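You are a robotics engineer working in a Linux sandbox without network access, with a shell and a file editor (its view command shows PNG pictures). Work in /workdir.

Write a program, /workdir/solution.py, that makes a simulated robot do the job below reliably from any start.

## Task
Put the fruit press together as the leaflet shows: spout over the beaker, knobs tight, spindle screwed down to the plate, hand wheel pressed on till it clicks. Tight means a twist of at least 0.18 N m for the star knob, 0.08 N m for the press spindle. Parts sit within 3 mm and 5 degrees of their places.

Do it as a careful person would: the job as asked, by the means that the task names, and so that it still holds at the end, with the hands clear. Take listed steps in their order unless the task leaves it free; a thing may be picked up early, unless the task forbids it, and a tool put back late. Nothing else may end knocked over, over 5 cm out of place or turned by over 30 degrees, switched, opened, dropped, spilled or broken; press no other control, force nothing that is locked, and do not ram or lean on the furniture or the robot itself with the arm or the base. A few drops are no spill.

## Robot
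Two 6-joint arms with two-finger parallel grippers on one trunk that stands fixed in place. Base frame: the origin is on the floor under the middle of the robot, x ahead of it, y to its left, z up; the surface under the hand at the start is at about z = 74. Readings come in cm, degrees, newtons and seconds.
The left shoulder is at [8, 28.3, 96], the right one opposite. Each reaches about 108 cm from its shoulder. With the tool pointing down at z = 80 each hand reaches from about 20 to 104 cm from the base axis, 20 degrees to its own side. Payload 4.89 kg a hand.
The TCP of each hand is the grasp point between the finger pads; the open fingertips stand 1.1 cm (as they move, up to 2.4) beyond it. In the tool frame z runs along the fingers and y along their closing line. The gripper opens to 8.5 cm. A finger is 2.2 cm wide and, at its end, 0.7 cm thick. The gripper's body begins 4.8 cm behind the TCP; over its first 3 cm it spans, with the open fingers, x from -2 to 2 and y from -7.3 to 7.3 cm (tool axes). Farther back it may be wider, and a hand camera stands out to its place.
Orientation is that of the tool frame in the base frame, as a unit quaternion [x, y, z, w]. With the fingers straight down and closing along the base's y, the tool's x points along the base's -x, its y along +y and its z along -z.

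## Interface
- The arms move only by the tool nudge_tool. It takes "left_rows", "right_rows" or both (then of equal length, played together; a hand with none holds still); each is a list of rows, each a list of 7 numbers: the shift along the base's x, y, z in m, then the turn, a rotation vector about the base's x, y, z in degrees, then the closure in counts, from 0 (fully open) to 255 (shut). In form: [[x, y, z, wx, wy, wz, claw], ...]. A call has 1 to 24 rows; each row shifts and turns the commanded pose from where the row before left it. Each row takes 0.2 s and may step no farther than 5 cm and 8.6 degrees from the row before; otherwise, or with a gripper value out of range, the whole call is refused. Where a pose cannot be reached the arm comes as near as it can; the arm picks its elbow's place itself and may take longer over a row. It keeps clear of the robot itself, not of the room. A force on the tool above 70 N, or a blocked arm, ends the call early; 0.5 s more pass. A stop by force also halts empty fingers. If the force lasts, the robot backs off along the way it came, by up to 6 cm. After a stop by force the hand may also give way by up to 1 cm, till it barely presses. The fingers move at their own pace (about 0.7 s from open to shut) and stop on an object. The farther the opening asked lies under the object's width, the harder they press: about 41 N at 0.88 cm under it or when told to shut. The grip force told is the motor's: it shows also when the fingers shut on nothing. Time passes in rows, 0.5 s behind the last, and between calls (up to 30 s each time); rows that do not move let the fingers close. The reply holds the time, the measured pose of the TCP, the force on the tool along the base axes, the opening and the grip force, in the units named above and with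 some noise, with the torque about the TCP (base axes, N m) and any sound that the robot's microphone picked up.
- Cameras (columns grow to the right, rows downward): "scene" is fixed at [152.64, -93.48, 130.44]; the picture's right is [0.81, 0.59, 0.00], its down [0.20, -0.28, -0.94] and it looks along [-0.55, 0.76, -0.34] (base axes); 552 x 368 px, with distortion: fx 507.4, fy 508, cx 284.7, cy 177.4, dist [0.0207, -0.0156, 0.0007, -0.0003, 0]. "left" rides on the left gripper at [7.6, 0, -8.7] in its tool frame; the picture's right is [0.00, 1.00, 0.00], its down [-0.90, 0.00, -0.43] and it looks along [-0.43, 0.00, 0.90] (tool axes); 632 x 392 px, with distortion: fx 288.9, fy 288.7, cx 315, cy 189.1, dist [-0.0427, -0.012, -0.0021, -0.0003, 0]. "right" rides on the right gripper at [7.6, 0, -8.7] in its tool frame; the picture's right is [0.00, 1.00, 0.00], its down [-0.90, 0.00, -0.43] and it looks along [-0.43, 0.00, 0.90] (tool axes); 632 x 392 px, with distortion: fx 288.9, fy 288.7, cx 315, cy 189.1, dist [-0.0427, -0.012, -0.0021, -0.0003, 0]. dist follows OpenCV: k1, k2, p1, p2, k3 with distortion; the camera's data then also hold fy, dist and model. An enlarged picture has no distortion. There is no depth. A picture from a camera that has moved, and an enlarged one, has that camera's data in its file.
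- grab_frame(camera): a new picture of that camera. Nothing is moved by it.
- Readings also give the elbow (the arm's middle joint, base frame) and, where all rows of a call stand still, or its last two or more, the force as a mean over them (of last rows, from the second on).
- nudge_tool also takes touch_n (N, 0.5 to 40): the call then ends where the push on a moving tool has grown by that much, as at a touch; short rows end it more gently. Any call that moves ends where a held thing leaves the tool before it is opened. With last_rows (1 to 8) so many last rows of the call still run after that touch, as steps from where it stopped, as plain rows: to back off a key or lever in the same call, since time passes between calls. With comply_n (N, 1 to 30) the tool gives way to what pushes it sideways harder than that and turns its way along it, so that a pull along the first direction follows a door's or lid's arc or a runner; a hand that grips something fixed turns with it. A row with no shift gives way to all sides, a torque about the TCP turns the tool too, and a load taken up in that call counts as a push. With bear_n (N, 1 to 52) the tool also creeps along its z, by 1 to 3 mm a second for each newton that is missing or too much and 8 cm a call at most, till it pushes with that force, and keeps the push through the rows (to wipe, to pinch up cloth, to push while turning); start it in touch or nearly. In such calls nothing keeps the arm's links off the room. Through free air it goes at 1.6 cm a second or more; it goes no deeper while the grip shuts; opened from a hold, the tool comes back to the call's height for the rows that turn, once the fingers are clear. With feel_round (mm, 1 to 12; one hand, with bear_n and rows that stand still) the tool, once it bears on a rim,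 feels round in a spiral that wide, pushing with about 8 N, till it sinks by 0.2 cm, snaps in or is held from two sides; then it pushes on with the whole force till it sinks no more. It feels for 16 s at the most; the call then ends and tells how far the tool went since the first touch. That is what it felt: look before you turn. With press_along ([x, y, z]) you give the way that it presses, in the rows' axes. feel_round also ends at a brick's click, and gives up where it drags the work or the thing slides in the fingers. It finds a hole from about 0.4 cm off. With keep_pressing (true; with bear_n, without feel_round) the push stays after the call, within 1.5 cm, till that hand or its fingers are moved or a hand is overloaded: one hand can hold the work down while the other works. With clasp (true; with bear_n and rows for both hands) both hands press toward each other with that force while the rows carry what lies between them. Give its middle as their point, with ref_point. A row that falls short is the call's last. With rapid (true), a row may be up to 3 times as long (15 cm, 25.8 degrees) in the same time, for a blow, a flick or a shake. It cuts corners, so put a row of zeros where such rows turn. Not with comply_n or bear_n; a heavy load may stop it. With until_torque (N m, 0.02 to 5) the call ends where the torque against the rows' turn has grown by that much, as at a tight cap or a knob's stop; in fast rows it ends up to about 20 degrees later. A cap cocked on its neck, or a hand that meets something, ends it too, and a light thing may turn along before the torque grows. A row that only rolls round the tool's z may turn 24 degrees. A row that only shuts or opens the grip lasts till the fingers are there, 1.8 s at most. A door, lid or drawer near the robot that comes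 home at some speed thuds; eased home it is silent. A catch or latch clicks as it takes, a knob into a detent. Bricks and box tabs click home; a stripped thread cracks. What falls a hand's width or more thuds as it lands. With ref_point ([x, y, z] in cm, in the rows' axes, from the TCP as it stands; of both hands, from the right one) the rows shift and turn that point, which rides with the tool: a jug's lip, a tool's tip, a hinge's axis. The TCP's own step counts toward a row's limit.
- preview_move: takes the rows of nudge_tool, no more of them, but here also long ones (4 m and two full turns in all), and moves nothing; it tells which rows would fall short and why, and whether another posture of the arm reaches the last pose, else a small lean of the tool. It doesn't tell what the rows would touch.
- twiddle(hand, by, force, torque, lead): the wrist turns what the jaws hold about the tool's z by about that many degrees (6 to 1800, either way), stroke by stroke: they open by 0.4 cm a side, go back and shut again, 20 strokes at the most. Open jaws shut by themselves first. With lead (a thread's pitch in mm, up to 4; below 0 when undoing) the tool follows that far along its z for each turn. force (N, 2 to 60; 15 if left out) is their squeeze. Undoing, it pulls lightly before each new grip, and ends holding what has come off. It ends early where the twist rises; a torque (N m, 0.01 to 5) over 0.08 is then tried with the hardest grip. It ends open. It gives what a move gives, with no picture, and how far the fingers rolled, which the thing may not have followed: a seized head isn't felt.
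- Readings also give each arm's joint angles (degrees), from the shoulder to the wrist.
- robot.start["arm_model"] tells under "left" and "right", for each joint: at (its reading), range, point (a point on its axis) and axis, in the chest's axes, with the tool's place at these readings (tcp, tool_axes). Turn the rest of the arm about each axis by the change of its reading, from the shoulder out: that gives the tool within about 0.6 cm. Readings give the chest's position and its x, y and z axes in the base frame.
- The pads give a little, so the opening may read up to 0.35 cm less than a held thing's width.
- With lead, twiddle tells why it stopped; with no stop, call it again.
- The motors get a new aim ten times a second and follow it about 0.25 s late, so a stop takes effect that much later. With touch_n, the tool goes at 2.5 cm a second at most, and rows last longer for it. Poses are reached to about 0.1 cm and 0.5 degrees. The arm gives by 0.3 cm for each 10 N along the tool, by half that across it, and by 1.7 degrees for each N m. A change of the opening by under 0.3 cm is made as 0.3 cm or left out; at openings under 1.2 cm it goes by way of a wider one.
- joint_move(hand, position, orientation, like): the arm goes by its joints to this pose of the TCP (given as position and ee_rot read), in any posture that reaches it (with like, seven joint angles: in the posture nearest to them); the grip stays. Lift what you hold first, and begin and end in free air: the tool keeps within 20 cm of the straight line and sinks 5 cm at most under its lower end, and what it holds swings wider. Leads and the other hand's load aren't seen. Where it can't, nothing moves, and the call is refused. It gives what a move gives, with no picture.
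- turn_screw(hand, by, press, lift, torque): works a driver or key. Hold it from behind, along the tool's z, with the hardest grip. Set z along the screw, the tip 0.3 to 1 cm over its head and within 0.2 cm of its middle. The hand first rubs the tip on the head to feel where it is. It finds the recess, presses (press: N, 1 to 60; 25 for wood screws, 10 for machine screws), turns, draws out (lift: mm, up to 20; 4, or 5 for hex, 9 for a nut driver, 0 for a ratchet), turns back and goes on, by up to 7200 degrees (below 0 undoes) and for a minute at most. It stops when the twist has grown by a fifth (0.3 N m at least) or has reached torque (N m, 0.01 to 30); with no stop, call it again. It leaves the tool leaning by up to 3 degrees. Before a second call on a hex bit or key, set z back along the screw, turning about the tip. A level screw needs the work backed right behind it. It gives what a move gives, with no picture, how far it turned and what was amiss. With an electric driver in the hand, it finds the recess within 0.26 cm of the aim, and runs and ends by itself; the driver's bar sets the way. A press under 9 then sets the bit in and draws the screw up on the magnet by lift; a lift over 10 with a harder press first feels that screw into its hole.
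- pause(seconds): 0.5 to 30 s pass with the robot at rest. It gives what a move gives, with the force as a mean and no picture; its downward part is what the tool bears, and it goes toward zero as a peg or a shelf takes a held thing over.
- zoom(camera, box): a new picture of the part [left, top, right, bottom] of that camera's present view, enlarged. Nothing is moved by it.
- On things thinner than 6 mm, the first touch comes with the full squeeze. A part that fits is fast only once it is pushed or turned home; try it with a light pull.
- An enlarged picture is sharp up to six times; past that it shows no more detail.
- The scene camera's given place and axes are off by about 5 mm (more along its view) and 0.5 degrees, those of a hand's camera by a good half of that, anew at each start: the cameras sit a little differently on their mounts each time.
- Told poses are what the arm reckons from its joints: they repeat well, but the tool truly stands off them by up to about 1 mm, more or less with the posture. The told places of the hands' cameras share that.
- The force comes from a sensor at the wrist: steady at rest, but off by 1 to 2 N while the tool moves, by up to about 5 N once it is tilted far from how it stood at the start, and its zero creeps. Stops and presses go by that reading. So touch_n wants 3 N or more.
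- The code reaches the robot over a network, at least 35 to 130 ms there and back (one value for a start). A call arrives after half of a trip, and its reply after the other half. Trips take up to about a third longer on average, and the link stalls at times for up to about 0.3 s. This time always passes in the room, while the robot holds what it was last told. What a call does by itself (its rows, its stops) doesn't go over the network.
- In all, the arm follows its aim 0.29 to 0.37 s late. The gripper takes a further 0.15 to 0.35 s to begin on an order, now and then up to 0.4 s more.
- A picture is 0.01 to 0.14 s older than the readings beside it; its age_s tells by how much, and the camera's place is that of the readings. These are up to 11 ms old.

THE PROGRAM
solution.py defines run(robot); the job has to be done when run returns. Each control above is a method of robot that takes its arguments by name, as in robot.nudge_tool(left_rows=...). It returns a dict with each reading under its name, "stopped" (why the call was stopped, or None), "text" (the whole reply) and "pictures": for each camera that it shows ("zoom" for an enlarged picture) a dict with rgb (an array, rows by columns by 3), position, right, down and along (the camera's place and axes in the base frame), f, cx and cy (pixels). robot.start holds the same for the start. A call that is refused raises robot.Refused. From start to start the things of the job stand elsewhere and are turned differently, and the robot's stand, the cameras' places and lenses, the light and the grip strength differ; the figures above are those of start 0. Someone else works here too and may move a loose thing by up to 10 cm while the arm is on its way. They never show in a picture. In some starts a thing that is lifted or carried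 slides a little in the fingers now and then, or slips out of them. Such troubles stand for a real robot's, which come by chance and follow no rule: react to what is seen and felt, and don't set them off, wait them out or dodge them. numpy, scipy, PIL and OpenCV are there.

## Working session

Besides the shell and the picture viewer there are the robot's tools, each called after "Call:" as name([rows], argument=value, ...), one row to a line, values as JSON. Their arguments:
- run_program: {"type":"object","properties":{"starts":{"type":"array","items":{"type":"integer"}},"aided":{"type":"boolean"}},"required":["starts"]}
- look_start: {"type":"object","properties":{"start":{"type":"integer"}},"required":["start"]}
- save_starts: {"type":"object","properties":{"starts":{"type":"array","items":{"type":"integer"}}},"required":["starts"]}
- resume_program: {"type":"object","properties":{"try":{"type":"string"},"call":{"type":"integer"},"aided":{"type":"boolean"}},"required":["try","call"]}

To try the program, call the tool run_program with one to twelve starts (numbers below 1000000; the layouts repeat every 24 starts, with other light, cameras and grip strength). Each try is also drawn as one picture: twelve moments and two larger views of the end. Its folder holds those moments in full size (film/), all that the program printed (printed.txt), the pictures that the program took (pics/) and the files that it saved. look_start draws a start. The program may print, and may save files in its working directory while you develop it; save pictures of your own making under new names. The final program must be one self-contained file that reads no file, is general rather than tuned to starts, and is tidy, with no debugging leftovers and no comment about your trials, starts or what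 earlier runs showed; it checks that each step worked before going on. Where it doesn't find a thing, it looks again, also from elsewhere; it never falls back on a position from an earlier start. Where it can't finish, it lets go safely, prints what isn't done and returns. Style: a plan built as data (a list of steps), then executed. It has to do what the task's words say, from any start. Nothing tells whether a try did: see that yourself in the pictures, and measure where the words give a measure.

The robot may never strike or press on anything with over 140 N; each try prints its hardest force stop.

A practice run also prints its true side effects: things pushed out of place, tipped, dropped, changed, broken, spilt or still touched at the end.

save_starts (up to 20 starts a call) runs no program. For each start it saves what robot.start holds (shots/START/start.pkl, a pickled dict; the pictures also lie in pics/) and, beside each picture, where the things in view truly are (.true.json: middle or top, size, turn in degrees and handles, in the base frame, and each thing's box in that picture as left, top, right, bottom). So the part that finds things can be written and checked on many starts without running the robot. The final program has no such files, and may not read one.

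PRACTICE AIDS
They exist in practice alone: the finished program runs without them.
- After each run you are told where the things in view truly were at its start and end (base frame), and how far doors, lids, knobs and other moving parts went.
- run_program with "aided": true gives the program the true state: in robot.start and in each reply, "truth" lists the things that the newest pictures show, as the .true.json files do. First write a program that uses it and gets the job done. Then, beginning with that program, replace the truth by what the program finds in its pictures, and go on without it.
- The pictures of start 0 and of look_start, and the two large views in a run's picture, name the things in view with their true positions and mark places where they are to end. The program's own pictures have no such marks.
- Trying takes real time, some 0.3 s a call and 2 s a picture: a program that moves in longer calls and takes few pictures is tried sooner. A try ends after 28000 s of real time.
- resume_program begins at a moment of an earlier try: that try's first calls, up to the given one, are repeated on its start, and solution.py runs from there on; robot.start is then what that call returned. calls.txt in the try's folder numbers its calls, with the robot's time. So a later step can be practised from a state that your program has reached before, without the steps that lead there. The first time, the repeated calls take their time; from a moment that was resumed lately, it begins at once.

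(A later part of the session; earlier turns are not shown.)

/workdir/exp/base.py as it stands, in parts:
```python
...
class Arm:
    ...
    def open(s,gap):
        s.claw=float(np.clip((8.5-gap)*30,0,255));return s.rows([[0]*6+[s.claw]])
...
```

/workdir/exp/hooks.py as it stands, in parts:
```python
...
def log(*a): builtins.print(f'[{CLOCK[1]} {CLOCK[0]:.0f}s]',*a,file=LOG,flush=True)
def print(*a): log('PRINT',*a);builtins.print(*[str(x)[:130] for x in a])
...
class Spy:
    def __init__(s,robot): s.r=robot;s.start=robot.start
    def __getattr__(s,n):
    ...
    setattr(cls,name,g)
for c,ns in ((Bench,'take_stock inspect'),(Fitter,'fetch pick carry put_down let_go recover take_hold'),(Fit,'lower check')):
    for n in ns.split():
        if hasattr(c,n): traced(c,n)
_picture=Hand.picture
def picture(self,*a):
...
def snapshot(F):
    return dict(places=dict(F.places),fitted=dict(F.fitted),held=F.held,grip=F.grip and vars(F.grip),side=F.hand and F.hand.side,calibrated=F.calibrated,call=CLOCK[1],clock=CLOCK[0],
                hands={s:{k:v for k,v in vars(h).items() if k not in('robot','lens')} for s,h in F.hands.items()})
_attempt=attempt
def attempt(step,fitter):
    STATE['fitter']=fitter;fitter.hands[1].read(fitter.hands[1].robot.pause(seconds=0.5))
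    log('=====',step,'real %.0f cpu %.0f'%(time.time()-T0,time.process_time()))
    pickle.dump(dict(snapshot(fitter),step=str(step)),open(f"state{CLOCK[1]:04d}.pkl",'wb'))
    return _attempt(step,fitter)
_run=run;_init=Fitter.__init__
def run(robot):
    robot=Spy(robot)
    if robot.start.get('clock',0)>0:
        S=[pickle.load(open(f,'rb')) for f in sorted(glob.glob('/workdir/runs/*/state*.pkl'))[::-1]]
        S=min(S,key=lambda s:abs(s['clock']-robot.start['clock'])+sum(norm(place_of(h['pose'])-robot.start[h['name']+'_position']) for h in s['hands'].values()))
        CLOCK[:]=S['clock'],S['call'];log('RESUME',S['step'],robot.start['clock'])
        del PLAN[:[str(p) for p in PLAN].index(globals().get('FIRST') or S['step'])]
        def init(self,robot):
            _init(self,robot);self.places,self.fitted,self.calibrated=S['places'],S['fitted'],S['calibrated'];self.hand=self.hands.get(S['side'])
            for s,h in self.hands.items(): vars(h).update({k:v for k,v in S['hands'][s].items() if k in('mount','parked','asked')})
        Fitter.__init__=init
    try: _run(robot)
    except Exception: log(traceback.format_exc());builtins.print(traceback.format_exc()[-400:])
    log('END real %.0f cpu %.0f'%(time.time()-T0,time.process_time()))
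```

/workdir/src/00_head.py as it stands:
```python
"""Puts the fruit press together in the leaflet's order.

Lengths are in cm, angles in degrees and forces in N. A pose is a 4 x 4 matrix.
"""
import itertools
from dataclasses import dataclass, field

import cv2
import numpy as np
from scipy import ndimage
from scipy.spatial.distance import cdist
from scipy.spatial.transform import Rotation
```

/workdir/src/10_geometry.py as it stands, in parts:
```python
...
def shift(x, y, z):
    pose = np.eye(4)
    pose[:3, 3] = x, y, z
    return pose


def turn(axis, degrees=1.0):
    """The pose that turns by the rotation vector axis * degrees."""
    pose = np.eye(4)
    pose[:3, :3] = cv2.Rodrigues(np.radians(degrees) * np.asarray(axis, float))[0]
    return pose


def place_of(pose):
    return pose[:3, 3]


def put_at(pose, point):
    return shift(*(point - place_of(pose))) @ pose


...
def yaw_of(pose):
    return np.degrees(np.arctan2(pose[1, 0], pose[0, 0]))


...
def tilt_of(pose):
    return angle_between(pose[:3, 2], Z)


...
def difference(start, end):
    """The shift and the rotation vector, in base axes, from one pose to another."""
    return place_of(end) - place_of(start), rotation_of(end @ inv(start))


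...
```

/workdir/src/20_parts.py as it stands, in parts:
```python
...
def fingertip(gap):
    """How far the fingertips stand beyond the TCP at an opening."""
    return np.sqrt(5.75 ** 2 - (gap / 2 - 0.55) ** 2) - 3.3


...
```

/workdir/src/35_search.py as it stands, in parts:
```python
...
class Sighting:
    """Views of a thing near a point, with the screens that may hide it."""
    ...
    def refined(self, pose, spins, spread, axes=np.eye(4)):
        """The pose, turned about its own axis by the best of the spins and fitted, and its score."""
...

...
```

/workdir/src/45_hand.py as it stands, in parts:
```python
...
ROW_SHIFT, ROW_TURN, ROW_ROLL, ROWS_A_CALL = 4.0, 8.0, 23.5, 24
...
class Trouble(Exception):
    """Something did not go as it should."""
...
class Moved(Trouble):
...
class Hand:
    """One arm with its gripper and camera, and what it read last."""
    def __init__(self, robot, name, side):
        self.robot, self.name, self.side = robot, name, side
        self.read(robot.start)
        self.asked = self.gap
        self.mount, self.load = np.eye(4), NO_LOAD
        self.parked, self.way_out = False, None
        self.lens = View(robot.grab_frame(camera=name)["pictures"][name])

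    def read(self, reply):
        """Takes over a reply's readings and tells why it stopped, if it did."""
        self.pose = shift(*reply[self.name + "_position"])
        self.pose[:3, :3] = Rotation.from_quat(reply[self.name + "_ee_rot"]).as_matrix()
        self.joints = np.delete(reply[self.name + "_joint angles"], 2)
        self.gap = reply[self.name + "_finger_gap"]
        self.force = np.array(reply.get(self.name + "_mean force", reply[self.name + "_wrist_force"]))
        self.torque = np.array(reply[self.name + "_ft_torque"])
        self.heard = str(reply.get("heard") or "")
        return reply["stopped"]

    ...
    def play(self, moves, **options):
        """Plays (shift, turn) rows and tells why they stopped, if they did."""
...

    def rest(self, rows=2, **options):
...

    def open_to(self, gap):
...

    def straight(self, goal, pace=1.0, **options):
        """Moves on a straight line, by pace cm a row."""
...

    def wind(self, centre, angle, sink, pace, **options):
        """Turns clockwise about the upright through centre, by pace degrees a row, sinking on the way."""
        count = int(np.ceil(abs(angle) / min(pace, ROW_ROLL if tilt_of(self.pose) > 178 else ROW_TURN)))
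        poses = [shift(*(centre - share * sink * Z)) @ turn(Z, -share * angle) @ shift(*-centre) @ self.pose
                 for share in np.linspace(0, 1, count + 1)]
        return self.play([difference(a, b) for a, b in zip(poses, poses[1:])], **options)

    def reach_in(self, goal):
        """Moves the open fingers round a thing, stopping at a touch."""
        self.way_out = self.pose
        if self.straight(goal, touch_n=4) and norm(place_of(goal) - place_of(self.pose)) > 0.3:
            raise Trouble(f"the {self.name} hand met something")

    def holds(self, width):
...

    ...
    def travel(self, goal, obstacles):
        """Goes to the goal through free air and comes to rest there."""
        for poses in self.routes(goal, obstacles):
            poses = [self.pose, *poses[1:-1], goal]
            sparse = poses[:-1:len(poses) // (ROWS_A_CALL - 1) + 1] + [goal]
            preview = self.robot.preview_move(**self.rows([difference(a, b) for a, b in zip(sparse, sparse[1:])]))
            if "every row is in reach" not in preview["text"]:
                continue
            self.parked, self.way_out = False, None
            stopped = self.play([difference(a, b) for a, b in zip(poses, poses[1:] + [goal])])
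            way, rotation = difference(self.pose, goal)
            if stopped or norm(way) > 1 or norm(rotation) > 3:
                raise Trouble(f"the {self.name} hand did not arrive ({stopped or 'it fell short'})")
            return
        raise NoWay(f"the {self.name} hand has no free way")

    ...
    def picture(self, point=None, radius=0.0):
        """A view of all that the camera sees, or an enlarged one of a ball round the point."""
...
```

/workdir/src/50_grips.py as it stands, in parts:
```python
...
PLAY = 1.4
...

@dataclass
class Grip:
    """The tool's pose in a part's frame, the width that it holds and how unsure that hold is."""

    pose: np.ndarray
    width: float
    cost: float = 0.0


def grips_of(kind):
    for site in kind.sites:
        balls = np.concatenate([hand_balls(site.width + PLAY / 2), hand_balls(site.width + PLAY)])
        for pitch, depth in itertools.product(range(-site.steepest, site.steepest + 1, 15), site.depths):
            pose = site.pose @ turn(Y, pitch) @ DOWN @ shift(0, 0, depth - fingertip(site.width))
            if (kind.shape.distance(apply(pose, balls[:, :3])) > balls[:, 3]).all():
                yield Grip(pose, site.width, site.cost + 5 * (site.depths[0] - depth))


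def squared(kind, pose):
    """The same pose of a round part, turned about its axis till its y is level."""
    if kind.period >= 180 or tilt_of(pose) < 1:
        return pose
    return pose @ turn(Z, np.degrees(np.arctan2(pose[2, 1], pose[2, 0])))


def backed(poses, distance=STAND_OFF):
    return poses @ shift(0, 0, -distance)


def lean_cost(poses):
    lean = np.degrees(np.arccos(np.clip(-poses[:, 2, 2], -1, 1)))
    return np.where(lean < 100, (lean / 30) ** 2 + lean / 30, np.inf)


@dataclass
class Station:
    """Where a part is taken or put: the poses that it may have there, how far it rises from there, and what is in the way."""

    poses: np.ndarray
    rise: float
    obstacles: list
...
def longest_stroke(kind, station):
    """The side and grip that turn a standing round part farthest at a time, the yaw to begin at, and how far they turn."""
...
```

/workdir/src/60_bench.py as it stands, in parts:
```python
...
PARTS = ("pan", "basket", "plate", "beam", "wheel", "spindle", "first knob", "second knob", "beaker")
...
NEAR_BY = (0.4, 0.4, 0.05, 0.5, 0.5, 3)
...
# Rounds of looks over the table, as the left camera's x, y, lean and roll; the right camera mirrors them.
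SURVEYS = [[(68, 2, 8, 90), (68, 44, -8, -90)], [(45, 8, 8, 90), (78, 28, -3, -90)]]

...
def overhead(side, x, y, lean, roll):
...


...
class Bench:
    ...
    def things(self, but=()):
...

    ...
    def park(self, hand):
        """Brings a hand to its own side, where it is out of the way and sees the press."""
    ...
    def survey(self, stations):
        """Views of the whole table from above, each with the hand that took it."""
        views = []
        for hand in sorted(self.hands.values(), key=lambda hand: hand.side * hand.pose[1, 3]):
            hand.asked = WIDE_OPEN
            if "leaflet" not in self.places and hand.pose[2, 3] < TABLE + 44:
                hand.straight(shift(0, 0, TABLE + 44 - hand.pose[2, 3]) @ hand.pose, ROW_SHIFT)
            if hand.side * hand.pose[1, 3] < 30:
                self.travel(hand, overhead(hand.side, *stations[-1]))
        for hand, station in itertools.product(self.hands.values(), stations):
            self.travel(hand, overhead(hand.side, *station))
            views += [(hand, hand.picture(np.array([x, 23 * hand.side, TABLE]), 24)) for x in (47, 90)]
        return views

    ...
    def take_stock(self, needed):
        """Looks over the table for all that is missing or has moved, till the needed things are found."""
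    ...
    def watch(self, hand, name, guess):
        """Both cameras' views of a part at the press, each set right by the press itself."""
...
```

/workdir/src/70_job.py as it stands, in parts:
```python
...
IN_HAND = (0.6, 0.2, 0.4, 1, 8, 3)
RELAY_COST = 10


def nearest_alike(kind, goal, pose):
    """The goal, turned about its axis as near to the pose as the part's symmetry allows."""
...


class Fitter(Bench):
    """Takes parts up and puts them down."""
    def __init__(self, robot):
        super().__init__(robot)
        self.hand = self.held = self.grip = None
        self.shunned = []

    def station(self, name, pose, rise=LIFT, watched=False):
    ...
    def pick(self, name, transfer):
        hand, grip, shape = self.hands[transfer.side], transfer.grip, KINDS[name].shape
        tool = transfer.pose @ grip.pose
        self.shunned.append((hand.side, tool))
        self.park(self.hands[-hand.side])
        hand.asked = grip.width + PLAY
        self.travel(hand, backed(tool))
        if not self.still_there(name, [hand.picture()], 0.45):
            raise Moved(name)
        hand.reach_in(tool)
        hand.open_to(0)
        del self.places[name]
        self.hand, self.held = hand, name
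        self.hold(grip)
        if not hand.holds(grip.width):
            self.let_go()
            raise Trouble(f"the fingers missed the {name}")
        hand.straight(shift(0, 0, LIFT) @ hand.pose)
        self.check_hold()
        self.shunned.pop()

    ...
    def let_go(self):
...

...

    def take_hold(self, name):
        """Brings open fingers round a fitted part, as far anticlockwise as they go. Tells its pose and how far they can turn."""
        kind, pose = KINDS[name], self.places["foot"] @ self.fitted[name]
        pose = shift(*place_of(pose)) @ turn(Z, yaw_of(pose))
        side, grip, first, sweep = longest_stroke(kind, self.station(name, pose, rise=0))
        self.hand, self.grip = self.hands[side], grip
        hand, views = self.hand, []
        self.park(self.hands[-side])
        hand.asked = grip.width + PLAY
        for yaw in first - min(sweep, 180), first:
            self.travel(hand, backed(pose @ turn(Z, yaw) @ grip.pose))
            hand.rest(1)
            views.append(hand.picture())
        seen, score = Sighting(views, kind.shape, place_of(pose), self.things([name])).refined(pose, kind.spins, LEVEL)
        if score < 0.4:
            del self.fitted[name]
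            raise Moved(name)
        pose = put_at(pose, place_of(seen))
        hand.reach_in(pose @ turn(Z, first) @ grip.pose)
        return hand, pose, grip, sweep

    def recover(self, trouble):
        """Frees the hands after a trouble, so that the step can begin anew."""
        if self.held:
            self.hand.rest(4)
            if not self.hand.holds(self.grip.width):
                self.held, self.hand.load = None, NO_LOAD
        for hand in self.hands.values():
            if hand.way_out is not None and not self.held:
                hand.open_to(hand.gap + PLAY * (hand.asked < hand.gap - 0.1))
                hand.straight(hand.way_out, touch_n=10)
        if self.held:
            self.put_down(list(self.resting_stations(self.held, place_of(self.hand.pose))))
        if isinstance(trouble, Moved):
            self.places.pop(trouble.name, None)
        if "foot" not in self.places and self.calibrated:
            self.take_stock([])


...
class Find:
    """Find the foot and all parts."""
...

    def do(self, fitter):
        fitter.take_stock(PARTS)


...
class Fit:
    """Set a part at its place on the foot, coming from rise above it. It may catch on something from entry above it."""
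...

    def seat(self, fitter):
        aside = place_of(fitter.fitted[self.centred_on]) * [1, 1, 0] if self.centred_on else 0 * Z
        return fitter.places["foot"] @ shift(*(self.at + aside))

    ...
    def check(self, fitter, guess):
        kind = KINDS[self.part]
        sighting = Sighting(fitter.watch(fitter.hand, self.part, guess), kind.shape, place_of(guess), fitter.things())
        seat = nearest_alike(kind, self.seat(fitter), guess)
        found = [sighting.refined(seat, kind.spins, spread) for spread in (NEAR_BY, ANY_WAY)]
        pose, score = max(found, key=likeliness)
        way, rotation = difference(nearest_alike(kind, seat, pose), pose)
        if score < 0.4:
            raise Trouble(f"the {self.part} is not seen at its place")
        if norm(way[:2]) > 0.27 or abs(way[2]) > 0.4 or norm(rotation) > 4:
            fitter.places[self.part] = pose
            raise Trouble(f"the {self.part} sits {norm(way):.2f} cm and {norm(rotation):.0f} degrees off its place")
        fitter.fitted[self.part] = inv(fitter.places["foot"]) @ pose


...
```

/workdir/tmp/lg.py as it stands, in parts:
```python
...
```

```bash
cd /workdir && cat runs/019_start23/log.txt runs/020_start23/log.txt
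```

```text
(45.0, 90.4)
(45.0, 90.4)
3 56.3 [0.08, 0.04, -0.01, -0.11] 3.48  (42.0, 90.4)
6 53.3 [0.07, -0.01, -0.07, 0.12] 3.48  (40.0, 90.4)
9 50.4 [0.21, -0.01, -0.01, 0.06] 3.48  (37.0, 90.4)
12 47.1 [0.01, -0.07, -0.17, -0.13] 3.48  (35.0, 90.4)
15 44.5 [0.34, 0.0, 0.0, -0.11] 3.48  (33.0, 90.4)
18 41.2 [0.26, 0.01, -0.14, -0.19] 3.43  (33.0, 90.4)
21 38.3 [0.09, 0.02, -0.21, 0.01] 3.43  (33.0, 90.4)
24 35.7 [0.36, -0.01, -0.03, -0.06] 3.4  (32.0, 90.4)
27 32.3 [0.06, -0.09, 0.05, -0.06] 3.35  (30.0, 90.4)
30 29.7 [0.48, 0.14, 0.11, 0.21] 3.35  (28.0, 90.4)
33 26.8 [0.46, 0.22, -0.05, 0.07] 3.35  (26.0, 90.4)
36 23.9 [0.58, 0.08, 0.13, 0.28] 3.35  (23.0, 90.4)
39 21.1 [0.53, 0.15, 0.11, 0.26] 3.4  (21.0, 90.4)
42 18.0 [0.62, 0.38, 0.35, 0.38] 3.4  (18.0, 90.4)
45 15.1 [0.44, 0.19, 0.42, 0.15] 3.4  (16.0, 90.4)
48 12.2 [0.75, 0.56, 0.09, 0.25] 3.4  (14.0, 90.4)
51 9.2 [0.77, 0.51, 0.18, 0.34] 3.4  (11.0, 90.4)
54 6.0 [0.71, 0.53, 0.14, 0.19] 3.43  (10.0, 90.4)
57 3.1 [0.59, 0.44, 0.33, 0.21] 3.43  (10.0, 90.4)
60 -0.6 [0.49, 0.42, 0.21, 0.18] 3.48  (9.0, 90.4)
57 1.0 [-0.3, -0.14, 0.18, 0.22] 3.48  (10.0, 90.4)
54 4.4 [-0.28, 0.11, 0.03, 0.08] 3.43  (10.0, 90.4)
51 7.5 [-0.23, -0.14, 0.0, 0.29] 3.4  (10.0, 90.4)
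48 10.3 [-0.32, -0.04, -0.08, 0.16] 3.4  (10.0, 90.4)
45 12.7 [-0.6, -0.4, -0.32, -0.24] 3.35  (11.0, 90.4)
42 15.5 [-0.73, -0.55, -0.09, -0.15] 3.4  (13.0, 90.4)
39 18.6 [-0.71, -0.38, -0.08, -0.04] 3.4  (16.0, 90.4)
36 22.0 [-0.55, -0.37, -0.2, 0.0] 3.4  (19.0, 90.4)
33 24.9 [-0.4, -0.12, -0.14, -0.28] 3.4  (22.0, 90.4)
30 28.2 [-0.43, -0.33, -0.24, -0.12] 3.4  (25.0, 90.4)
27 31.2 [-0.36, -0.16, 0.04, -0.29] 3.4  (28.0, 90.4)
24 34.3 [-0.32, -0.19, -0.09, -0.25] 3.4  (31.0, 90.4)
21 37.4 [-0.17, -0.2, 0.07, -0.2] 3.4  (34.0, 90.4)
18 40.5 [-0.11, -0.01, 0.08, -0.01] 3.4  (38.0, 90.4)
(107.0, 91.3)
(107.0, 91.3)
3 13.7 [0.09, 0.09, 0.08, 0.08] 3.0  (104.0, 91.3)
6 10.7 [0.11, 0.08, 0.08, 0.08] 3.0  (101.0, 91.3)
9 7.6 [0.12, 0.11, 0.1, 0.11] 3.0  (98.0, 91.3)
12 4.8 [0.16, 0.15, 0.14, 0.14] 3.0  (96.0, 91.3)
15 1.6 [0.15, 0.14, 0.13, 0.13] 3.0  (92.0, 91.3)
18 -0.9 [0.4, 0.39, 0.34, 0.34] 3.0  (91.0, 91.3)
21 -4.1 [0.33, 0.33, 0.32, 0.32] 3.0  (91.0, 91.3)
24 -7.1 [0.26, 0.24, 0.23, 0.23] 2.97  (91.0, 91.3)
27 -9.9 [0.35, 0.36, 0.32, 0.35] 2.92  (91.0, 91.3)
30 -12.6 [0.57, 0.57, 0.53, 0.52] 2.97  (91.0, 91.3)
33 -15.4 [0.67, 0.68, 0.69, 0.61] 2.97  (91.0, 91.3)
36 -18.7 [0.49, 0.49, 0.49, 0.45] 3.0  (91.0, 91.3)
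39 -21.8 [0.41, 0.44, 0.37, 0.41] 3.0  (91.0, 91.3)
42 -24.9 [0.39, 0.38, 0.38, 0.36] 3.0  (91.0, 91.3)
45 -28.1 [0.17, 0.18, 0.15, 0.16] 2.97  (91.0, 91.3)
48 -30.8 [0.29, 0.29, 0.29, 0.27] 2.97  (91.0, 91.3)
51 -33.5 [0.45, 0.44, 0.44, 0.43] 2.92  (91.0, 91.3)
54 -36.7 [0.58, 0.6, 0.6, 0.52] 2.97  (90.0, 91.3)
57 -39.7 [0.55, 0.55, 0.51, 0.48] 3.0  (90.0, 91.3)
60 -42.7 [0.5, 0.5, 0.48, 0.44] 3.0  (90.0, 91.3)
57 -41.0 [-0.13, -0.12, -0.11, -0.11] 3.0  (92.0, 91.3)
54 -38.1 [-0.14, -0.13, -0.12, -0.13] 3.0  (95.0, 91.3)
51 -35.2 [-0.12, -0.13, -0.12, -0.12] 3.0  (98.0, 91.3)
48 -31.8 [-0.12, -0.12, -0.1, -0.1] 3.0  (101.0, 91.3)
45 -29.0 [-0.09, -0.09, -0.08, -0.08] 3.0  (104.0, 91.3)
42 -26.0 [-0.11, -0.11, -0.1, -0.1] 3.0  (107.0, 91.3)
39 -22.8 [-0.08, -0.08, -0.07, -0.07] 3.0  (110.0, 91.3)
36 -19.7 [-0.06, -0.06, -0.05, -0.04] 3.0  (113.0, 91.3)
33 -16.8 [-0.04, -0.05, -0.04, -0.04] 3.0  (116.0, 91.4)
30 -13.6 [-0.02, -0.03, -0.02, -0.01] 3.0  (119.0, 91.4)
27 -10.5 [-0.03, -0.03, -0.03, -0.03] 3.0  (122.0, 91.4)
24 -7.6 [-0.04, -0.03, -0.04, -0.04] 3.0  (125.0, 91.4)
21 -4.5 [-0.02, -0.02, -0.01, -0.01] 3.0  (128.0, 91.4)
18 -1.5 [-0.03, -0.03, -0.02, -0.02] 3.0  (131.0, 91.4)
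```

```bash
cd /workdir && python tmp/lg.py 016_start23 303 319 | cut -c1-170; python tmp/lg.py 016_start23 449 472 | cut -c1-170
```

```text
303 . l 1 [69.61 9.44 98.12] g 4.89 0 F [0.3 0.2 0.1] M [-0.03 0.07 -0.03] q 73.3 165.8
304 fit knob 2 sc 0.73 moved [0.03 -0. -0.2] [0. 0. 1.55] ERR [0.02 -0.06 -0.09] tt 0
305 . l 6 {'touch_n': 4} [69.63 9.4 93.02] g 4.89 0 F [0.8 0.4 0.] M [-0.06 0.14 0.] q 77.1 165.9
306 . l 1 [69.67 9.45 93.03] g 3.4 17 F [3.4 2.3 -0.1] M [-0.07 0.13 -0.01] q 77.1 166.0
307 . l 15 {'until_torque': 0.1} [69.68 9.49 92.91] g 3.4 18 F [3.3 2.6 1.9] M [-0.11 0.11 0.03] q 77.2 -164.7
307 STROKE 0.0 330 -29.462601524220787
308 . l 1 [69.63 9.44 92.82] g 4.21 0 F [0.6 0.3 0.4] M [-0.06 0.11 -0.01] q 77.3 -164.5
309 . l 15 [69.62 9.43 92.82] g 4.24 0 F [0.1 0.9 0.2] M [-0.14 0.05 -0.02] q 77.2 165.9
310 . l 1 [69.66 9.49 92.84] g 3.35 17 F [2.5 2.3 -0.1] M [-0.11 0. -0.01] q 77.2 165.8
311 . l 15 {'until_torque': 0.1} [69.63 9.5 92.73] g 3.35 18 F [3.2 2.8 0.1] M [-0.18 0.08 0.03] q 77.7 -164.2
311 STROKE 330.0 330 -29.921557014050933
312 . l 1 [69.56 9.42 92.73] g 4.21 0 F [0.3 0.7 0.1] M [-0.11 0.05 -0.03] q 77.6 -164.5
313 . l 15 [69.58 9.44 92.7] g 4.21 0 F [0.2 0.7 0.2] M [-0.11 0.04 -0.02] q 77.4 165.8
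314 . l 1 [69.61 9.49 92.74] g 3.35 17 F [3.1 2.5 0.2] M [-0.11 0.07 -0.03] q 77.4 165.8
315 . l 15 {'until_torque': 0.1} [69.62 9.49 92.58] g 3.35 17 F [2.9 2.6 1.1] M [-0.08 0.15 0.01] q 77.7 -164.5
315 STROKE 660.0 330 -29.802716499121686
316 . l 1 [69.51 9.43 92.6] g 4.21 0 F [0.8 0.8 -0.3] M [-0.12 0.18 -0.01] q 77.8 -164.4
317 . l 15 [69.57 9.53 92.56] g 4.21 0 F [0.2 0.1 -0.2] M [-0.02 0.06 0.] q 77.7 165.6
318 . l 1 [69.57 9.52 92.57] g 3.35 17 F [0.3 0.2 0.] M [-0.03 0.07 -0.01] q 77.7 165.7
319 . l 15 {'until_torque': 0.1} [69.56 9.49 92.45] g 3.35 17 F [2.2 2.8 0.2] M [-0.08 -0.03 0.01] q 77.9 -164.6
319 STROKE 990.0 330 -29.6840354346686
449 . l 14 [69.46 0.67 95.2] g 3.67 0 F [0.3 0.5 -0.3] M [-0.09 0.06 -0.03] q 65.5 158.6
450 . l 1 [69.67 0.89 95.27] g 2.97 17 F [4.1 6. 1.4] M [-0.1 0.03 -0.03] q 65.5 158.2
451 . l 7 {'until_torque': 0.1} [69.38 1.09 95.2] g 2.97 17 F [2.9 9.4 0.6] M [0.01 -0.04 0.02] q 66.3 -3.3
451 STROKE 1890.0 162.0 161.3482293347248
452 . l 1 [69.38 1.1 95.2] g 3.67 0 F [0. 0.6 -0.3] M [-0.08 0.03 -0.02] q 66.4 -3.3
453 . l 7 [69.61 0.4 95.13] g 3.73 2 F [3.1 1.5 -0.5] M [-0.04 -0.01 -0.05] q 64.9 158.9
454 . l 1 [69.87 0.64 95.19] g 2.92 17 F [8.8 8.3 1.6] M [0.09 -0.1 -0.09] q 64.8 158.7
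455 . l 24 {'until_torque': 0.1} [69.29 0.55 95.14] g 2.92 17 F [9. 9.3 0.1] M [-0.02 -0.05 -0.01] q 66.3 87.0
456 . l 24 {'until_torque': 0.1} [69.02 1.04 95.12] g 2.92 17 F [4.4 11.1 0.7] M [0.08 -0.09 0.05] q 67.2 14.9
457 . l 24 {'until_torque': 0.1} [69.4 1.45 95.06] g 2.92 17 F [7.7 11.5 0.5] M [0.16 0.01 0.06] q 67.0 -57.3
458 . l 24 {'until_torque': 0.1} [69.83 1.17 95.05] g 2.92 17 F [11.2 8.1 -0.4] M [-0.07 0.01 -0.01] q 66.0 -129.6
459 . l 9 {'until_torque': 0.1} [69.87 0.95 95.04] g 2.92 17 F [7.9 6.6 -0.2] M [0.04 -0.09 -0.01] q 65.6 -156.6
459 STROKE 2052.0 315 -44.87575415144809
460 . l 1 [69.87 0.96 95.04] g 3.67 0 F [0.5 0. -0.2] M [-0.01 0.12 -0.01] q 65.6 -156.6
461 . l 14 [69.55 0.41 95.08] g 3.67 0 F [1.2 1.1 0.1] M [-0.07 0.09 -0.02] q 65.1 158.8
462 . l 1 [69.78 0.64 95.17] g 3.0 17 F [6.5 3.9 1.6] M [-0.09 0. -0.04] q 65.1 158.7
463 . l 24 {'until_torque': 0.1} [69.23 0.54 95.14] g 3.0 16 F [6.3 3.9 0.1] M [0.03 -0.09 -0.02] q 66.4 87.0
464 . l 24 {'until_torque': 0.1} [68.99 1.02 95.1] g 3.0 17 F [2.5 5.9 1.2] M [-0.11 0.07 0.03] q 67.5 14.8
465 . l 24 {'until_torque': 0.1} [69.38 1.4 95.05] g 3.0 17 F [1.4 7.9 0.1] M [0.03 -0.21 0.] q 66.6 -57.8
466 . l 24 {'until_torque': 0.1} [69.8 1.14 95.03] g 3.0 17 F [3.6 8.5 -0.2] M [0.05 -0.01 -0.01] q 65.5 -130.0
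467 . l 9 {'until_torque': 0.1} [69.87 0.93 95.01] g 3.0 16 F [4.8 6.4 0.2] M [-0.08 -0.09 -0.02] q 65.2 -156.9
467 STROKE 2367.0 315 -44.657513826173584
468 . l 1 [69.87 0.94 95.01] g 3.73 0 F [0.1 0.8 0.2] M [-0.12 0.07 0.] q 65.1 -157.0
469 . l 14 [69.55 0.41 95.17] g 3.73 0 F [-0.1 0.4 -0.2] M [-0.1 0.03 -0.01] q 65.1 158.6
470 . l 1 [69.76 0.63 95.22] g 3.0 22 F [3.9 5.6 1.4] M [0.09 -0.08 -0.07] q 64.9 158.7
471 . l 24 {'until_torque': 0.1} [69.22 0.55 95.17] g 3.0 21 F [3.9 2.7 1.9] M [0.09 -0.04 0.01] q 66.5 86.9
472 . l 24 {'until_torque': 0.1} [68.99 1.02 95.16] g 3.0 21 F [0.8 1.4 0.5] M [-0.16 0.06 -0.07] q 67.7 16.5 stopped in row 24 (left hand): the torque grew by the amount
472 STROKE 2682.0 315 141.8832919230254
```

```bash
cd /workdir && python - <<'E'
import re
def sub(f,a,b):
    s=open(f).read();assert s.count(a)==1,(f,a,s.count(a));open(f,'w').write(s.replace(a,b))
def cut(f,a,b,new):
    s=open(f).read();i=s.index(a);j=s.index(b,i) if b else len(s);open(f,'w').write(s[:i]+new+s[j:])
open('tmp/ed.py','w').write('''def sub(f,a,b):
    import glob
    f=glob.glob('/workdir/src/'+f+'*')[0] if '/' not in f else f
    s=open(f).read();assert s.count(a)==1,(f,a,s.count(a));open(f,'w').write(s.replace(a,b))
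def cut(f,a,b,new):
    import glob
    f=glob.glob('/workdir/src/'+f+'*')[0] if '/' not in f else f
    s=open(f).read();i=s.index(a);j=s.index(b,i) if b else len(s);open(f,'w').write(s[:i]+new+s[j:])
''')
sub('src/00_head.py','dataclass, field','dataclass')
f='src/45_hand.py'
cut(f,'    def wind(','    def reach_in','''    def follow(self, poses, **options):
        """Moves by the steps from each pose to the next."""
        return self.play([difference(a, b) for a, b in zip(poses, poses[1:])], **options)

''')
sub(f,"stopped = self.play([difference(a, b) for a, b in zip(poses, poses[1:] + [goal])])","stopped = self.follow([*poses, goal])")
sub(f,'''        self.robot, self.name, self.side = robot, name, side
''','''        self.robot, self.name, self.side = robot, name, side
        self.clicked = False
''')
sub(f,'''self.heard = str(reply.get("heard") or "")''','''self.clicked |= any(sound in str(reply.get("heard")) for sound in ("snap", "click"))''')
f='src/60_bench.py'
sub(f,"(78, 28, -3, -90)","(75, 35, 0, -90)")
sub(f,'''            self.travel(hand, overhead(hand.side, *station))
            views += [(hand, hand.picture(np.array([x, 23 * hand.side, TABLE]), 24)) for x in (47, 90)]
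''','''            with suppress(NoWay):
                self.travel(hand, overhead(hand.side, *station))
            views += [(hand, hand.picture(np.array([x, 23 * hand.side, TABLE]), 24)) for x in (47, 90)]
''')
sub('src/00_head.py','import itertools\n','import itertools\nfrom contextlib import suppress\n')

open('src/55_winder.py','w').write('''
# ---------------------------------------------------------------- turning a part on its thread

class Winder:
    """A hand round a standing part. Its angle counts clockwise, from 0 to the sweep of a stroke."""

    def __init__(self, hand, grip, axis, sweep, pitch, lowest):
        self.hand, self.grip, self.axis, self.sweep, self.pitch, self.lowest = hand, grip, axis, sweep, pitch, lowest
        self.angle = self.turned = self.idle_twist = 0.0
        self.idle_force = hand.force

    def arc(self, angle, drift=np.zeros(3)):
        """The tool's poses, a row apart, on the way to an angle while the axis drifts."""
        pace = ROW_ROLL if tilt_of(self.grip.pose) > 179 else ROW_TURN
        return [shift(*(share * drift)) @ self.axis @ turn(Z, -self.angle - share * (angle - self.angle)) @ self.grip.pose
                for share in np.linspace(0, 1, int(abs(angle - self.angle) / pace) + 2)]

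    def twist(self):
        """The torque, in N m, with which the part resists a clockwise turn."""
        lever = (place_of(self.hand.pose) - place_of(self.axis)) / 100
        return self.hand.torque[2] + np.cross(lever, self.hand.force)[2] - self.idle_twist

    def grip_at(self, angle, gap):
        """Lets go, swings round the part to an angle and shuts the fingers to a gap."""
        self.hand.open_to(self.grip.width + PLAY / 2)
        self.hand.follow([self.hand.pose, *self.arc(angle)])
        self.angle, self.idle_force = angle, self.hand.force
        self.idle_twist += self.twist()
        self.hand.open_to(gap)
        if not self.hand.holds(self.grip.width):
            raise Trouble("the fingers missed the part to turn")

    def turn_to(self, angle, **options):
        """Turns the part along its thread, giving way to what pushes sideways, and tells why it stopped, if it did."""
        sink = min(self.pitch * (angle - self.angle) / 360, self.axis[2, 3] - self.lowest)
        drift = np.r_[np.clip(0.01 * (self.hand.force - self.idle_force)[:2], -0.1, 0.1), -sink]
        poses = self.arc(angle, drift)
        stopped = self.hand.follow(poses, **options)
        if stopped:
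            angle = self.angle - difference(poses[0], self.hand.pose)[1][2]
        self.turned += angle - self.angle
        self.angle, self.axis = angle, shift(*drift) @ self.axis
        return stopped

    def run_down(self):
        """One quick stroke with a light grip. Tells whether the part began to resist."""
        self.grip_at(0, self.grip.width - 0.35)
        self.hand.play([(-0.1 * Z, 0 * Z)])
        return any(self.turn_to(angle, until_torque=0.1) for angle in np.linspace(0, self.sweep, self.sweep // 120 + 2)[1:])

    def tighten(self, torque):
        """Turns by small steps with the hardest grip for as long as the part resists. Tells whether it took the torque."""
        self.grip_at(0, 0)
        twists = []
        while self.angle < self.sweep and (len(twists) < 10 or np.mean(twists[-10:]) > torque / 4):
            self.turn_to(self.angle + 3)
            twists.append(self.twist())
            if sum(twists[-10:]) > 10 * torque:
                return True
        return False

    def undo(self):
        """Turns the part back by a turn more than it went on."""
        while self.turned > -360:
            self.grip_at(self.sweep, 0)
            if self.turn_to(0):
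                return
''')

f='src/70_job.py'
cut(f,'    def take_hold(','    def recover','''    def seen_at_press(self, name, guess):
        """The pose of a part that was let go at the press, and its score."""
        kind = KINDS[name]
        sighting = Sighting(self.watch(self.hand, name, guess), kind.shape, place_of(guess), self.things([name]))
        return max([sighting.refined(guess, kind.spins, spread) for spread in (NEAR_BY, ANY_WAY)], key=likeliness)

    def upright(self, name):
        """The pose of a fitted part, set plumb."""
        pose = self.places["foot"] @ self.fitted[name]
        return shift(*place_of(pose)) @ turn(Z, yaw_of(pose))

    def come_at(self, name, side, grip, poses):
        """Brings a hand before a fitted part with the grip at each of the poses in turn. Tells the last, set where the part is seen."""
        self.hand, self.grip = hand, _ = self.hands[side], grip
        self.park(self.hands[-side])
        hand.asked, views = max(grip.width, 3) + PLAY, []
        for pose in poses:
            self.travel(hand, backed(pose @ grip.pose))
            views.append(hand.picture())
        kind = KINDS[name]
        seen, score = Sighting(views, kind.shape, place_of(pose), self.things([name])).refined(pose, kind.spins, ON_THE_PRESS)
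        if score < 0.4:
            raise Moved(name)
        return put_at(pose, place_of(seen))

''')
sub(f,"        self.hand, self.grip = hand, _ = self.hands[side], grip\n","        hand = self.hands[side]\n        self.hand, self.grip = hand, grip\n")
sub(f,"RELAY_COST = 10\n","ON_THE_PRESS = (0.5, 0.5, 0.3, 0.02, 0.02, 20)\nRELAY_COST = 10\n")
sub(f,"        self.shunned = []\n","        self.shunned, self.fast = [], set()\n")
sub(f,'''            self.places.pop(trouble.name, None)
''','''            self.places.pop(trouble.name, None)
            self.fitted.pop(trouble.name, None)
''')
sub(f,'''        self.hand, self.held = hand, name
''','''        self.hand, self.held, hand.clicked = hand, name, False
''')
sub(f,'''    def do(self, fitter):
        fitter.take_stock(PARTS)
''','''    def done(self, fitter):
        return fitter.calibrated

    def do(self, fitter):
        fitter.take_stock(PARTS)
''')
sub(f,'''    def seat(self, fitter):''','''    def done(self, fitter):
        return self.part in fitter.fitted

    def seat(self, fitter):''')
cut(f,"        sighting = Sighting(fitter.watch(fitter.hand, self.part, guess)","        way, rotation = difference(nearest_alike",'''        seat = nearest_alike(kind, self.seat(fitter), guess)
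        pose, score = fitter.seen_at_press(self.part, seat)
''')
cut(f,'@dataclass\nclass Screw',None,'''@dataclass
class Screw:
    """Screw a fitted part down to its home height, till it takes twice the torque (N m) that counts as tight."""

    part: str
    pitch: float
    home: float
    tight: float

    def __str__(self):
        return f"screw the {self.part} tight"

    def done(self, fitter):
        return self.part in fitter.fast

    def do(self, fitter):
        pose = fitter.upright(self.part)
        side, grip, first, sweep = longest_stroke(KINDS[self.part], fitter.station(self.part, pose, rise=0))
        pose = fitter.come_at(self.part, side, grip, [pose @ turn(Z, first - back) for back in (min(sweep, 180), 0)])
        fitter.hand.reach_in(pose @ grip.pose)
        winder = Winder(fitter.hand, grip, pose, sweep, self.pitch, TABLE + self.home)
        expected = 360 * (pose[2, 3] - TABLE - self.home) / self.pitch
        while not ((winder.run_down() or winder.turned > expected) and winder.tighten(2 * self.tight)):
            if winder.turned > expected + 6 * 360:
                raise Trouble(f"the {self.part} does not get tight")
        if winder.turned < expected - 4 * 360:
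            winder.undo()
            raise Trouble(f"the {self.part} went on cocked")
        fitter.let_go()
        pose, score = fitter.seen_at_press(self.part, shift(*place_of(winder.axis)[:2], TABLE + self.home))
        if score < 0.4 or pose[2, 3] > TABLE + self.home + 0.3:
            raise Trouble(f"the {self.part} is not seen all the way down")
        fitter.fitted[self.part] = inv(fitter.places["foot"]) @ pose
        fitter.fast.add(self.part)


@dataclass
class Press:
    """Press on the top of a fitted part with shut fingers, harder and harder, till it clicks."""

    part: str
    top: float
    forces: tuple

    def __str__(self):
        return f"press the {self.part} on till it clicks"

    def done(self, fitter):
        return self.part in fitter.fast

    def do(self, fitter):
        station = fitter.station(self.part, fitter.upright(self.part), rise=0)
        options = [(station.costs(grip, side) + grip.cost, side, grip) for grip in pushes(self.top) for side in fitter.hands]
        costs, side, grip = min(options, key=lambda option: option[0].min() + fitter.hands[option[1]].parked)
        clicked = fitter.hand.clicked
        tool = fitter.come_at(self.part, side, grip, [station.poses[costs.argmin()]]) @ grip.pose
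        hand = fitter.hand
        hand.clicked, hand.way_out = clicked, hand.pose
        hand.open_to(0)
        hand.straight(shift(0, 0, 1) @ tool, touch_n=6)
        hand.straight(shift(0, 0, -1) @ tool, 0.2, touch_n=4)
        for force in self.forces:
            hand.rest(12, bear_n=force, press_along=[0, 0, -1])
            if hand.clicked:
                break
        hand.straight(backed(tool))
        if not hand.clicked:
            raise Moved(self.part)
        fitter.fast.add(self.part)


@dataclass
class Clear:
    """Take both hands away from the press."""

    def __str__(self):
        return "take the hands clear"

    def done(self, fitter):
        return all(hand.parked for hand in fitter.hands.values())

    def do(self, fitter):
        for hand in fitter.hands.values():
            fitter.park(hand)


PLAN = [
    Find(),
    Fit("beaker", (0, RING_Y, 1.2), entry=0.3, rise=5),
    Fit("pan", (0, 0, 4.3), entry=0.5, rise=14),
    Fit("basket", (0, 0, 5.4), entry=1.6, rise=13),
    Fit("plate", (0, 0, 10.0), entry=2.4, rise=8, centred_on="basket"),
    Fit("beam", (0, 0, 14.0), entry=2.4, rise=6),
    Fit("first knob", (POST_X, 0, 16.1), entry=0.3, rise=3),
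    Screw("first knob", pitch=0.125, home=15.35, tight=0.18),
    Fit("second knob", (-POST_X, 0, 16.1), entry=0.3, rise=3),
    Screw("second knob", pitch=0.125, home=15.35, tight=0.18),
    Fit("spindle", (0, 0, 14.4), entry=1.0, rise=4, centred_on="beam"),
    Screw("spindle", pitch=0.175, home=13.25, tight=0.08),
    Fit("wheel", (0, 0, 20.4), entry=1.0, rise=4, centred_on="spindle"),
    Press("wheel", top=2.76, forces=(30, 45, 52)),
    Clear(),
]
ATTEMPTS = 6


def run(robot):
    """Does the first step of the plan that is not done, again and again; after a trouble it frees the hands first."""
    fitter, trouble, failed = Fitter(robot), None, []
    while (left := [step for step in PLAN if not step.done(fitter)]) and failed.count(left[0]) < ATTEMPTS:
        trouble = attempt(left[0], fitter, trouble, robot.Refused)
        failed += [left[0]] * bool(trouble)
    if left:
        attempt(Clear(), fitter, trouble, robot.Refused)
        print("Not done:", "; ".join(str(step) for step in PLAN if not step.done(fitter)))
    else:
        print("The fruit press is put together.")


def attempt(step, fitter, trouble, refusal):
    """Does a step, after clearing up the trouble before it, and tells the new trouble if there is one."""
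    try:
        if trouble:
            fitter.recover(trouble)
        step.do(fitter)
    except (Trouble, refusal) as new_trouble:
        print(f"{step}: {new_trouble}")
        return new_trouble
    return None
''')
sub('src/50_grips.py','def squared(','''def pushes(height):
    """Ways to set shut fingertips on the middle of a top at a height: plumb, or leaning on the edge of one."""
    for lean in 0, 8, -8, 16, -16, 24, -24:
        yield Grip(shift(0, 0, height) @ turn(X, lean) @ shift(0, 0.5 * np.sign(lean), fingertip(0)) @ DOWN, 0.0, abs(lean) / 4)


def squared(''')
f='exp/hooks.py'
sub(f,"def attempt(step,fitter):","def attempt(step,fitter,*a):")
sub(f,"return _attempt(step,fitter)","return _attempt(step,fitter,*a)")
sub(f,"s.start=robot.start","s.start=robot.start;s.Refused=robot.Refused")
sub(f,"recover take_hold'),(Fit,'lower check')","recover come_at'),(Fit,'lower check'),(Winder,'undo')")
sub(f,"fitted=dict(F.fitted),","fitted=dict(F.fitted),fast=set(F.fast),")
sub(f,"        del PLAN[:[str(p) for p in PLAN].index(globals().get('FIRST') or S['step'])]\n","")
sub(f,";self.hand=self.hands.get(S['side'])",";self.hand=self.hands.get(S['side']);self.fast=S.get('fast',set())")
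sub(f,"_picture=Hand.picture",'''_tw=Winder.twist;TW=[]
def twist(self):
    t=_tw(self);TW.append(round(float(t),2));return t
Winder.twist=twist
_tg=Winder.tighten
def tighten(self,t):
    TW.clear();a=self.turned;r=_tg(self,t);log('tighten at %.2f turns'%(a/360),'sweep',self.sweep,'pitch %.0f'%(180-tilt_of(self.grip.pose)),r,*TW[1:]);return r
Winder.tighten=tighten
_picture=Hand.picture''')
E
cat > mk.sh <<'E'
cd /workdir && cat src/*.py exp/hooks.py > solution.py && (cd tmp && python -c "import sys;sys.path.insert(0,'..');import solution")
E
sh mk.sh; grep "=====" runs/015_start9/log.txt
```

```text
[3 1s] ===== find the parts real 2 cpu 0
[121 224s] ===== fit the beaker real 299 cpu 75
[145 255s] ===== fit the pan real 336 cpu 78
[173 304s] ===== fit the basket real 400 cpu 82
[197 339s] ===== fit the plate real 457 cpu 87
[223 379s] ===== fit the beam real 511 cpu 91
[247 411s] ===== fit the first knob real 561 cpu 95
[322 521s] ===== fit the second knob real 719 cpu 111
[406 655s] ===== fit the spindle real 941 cpu 130
```

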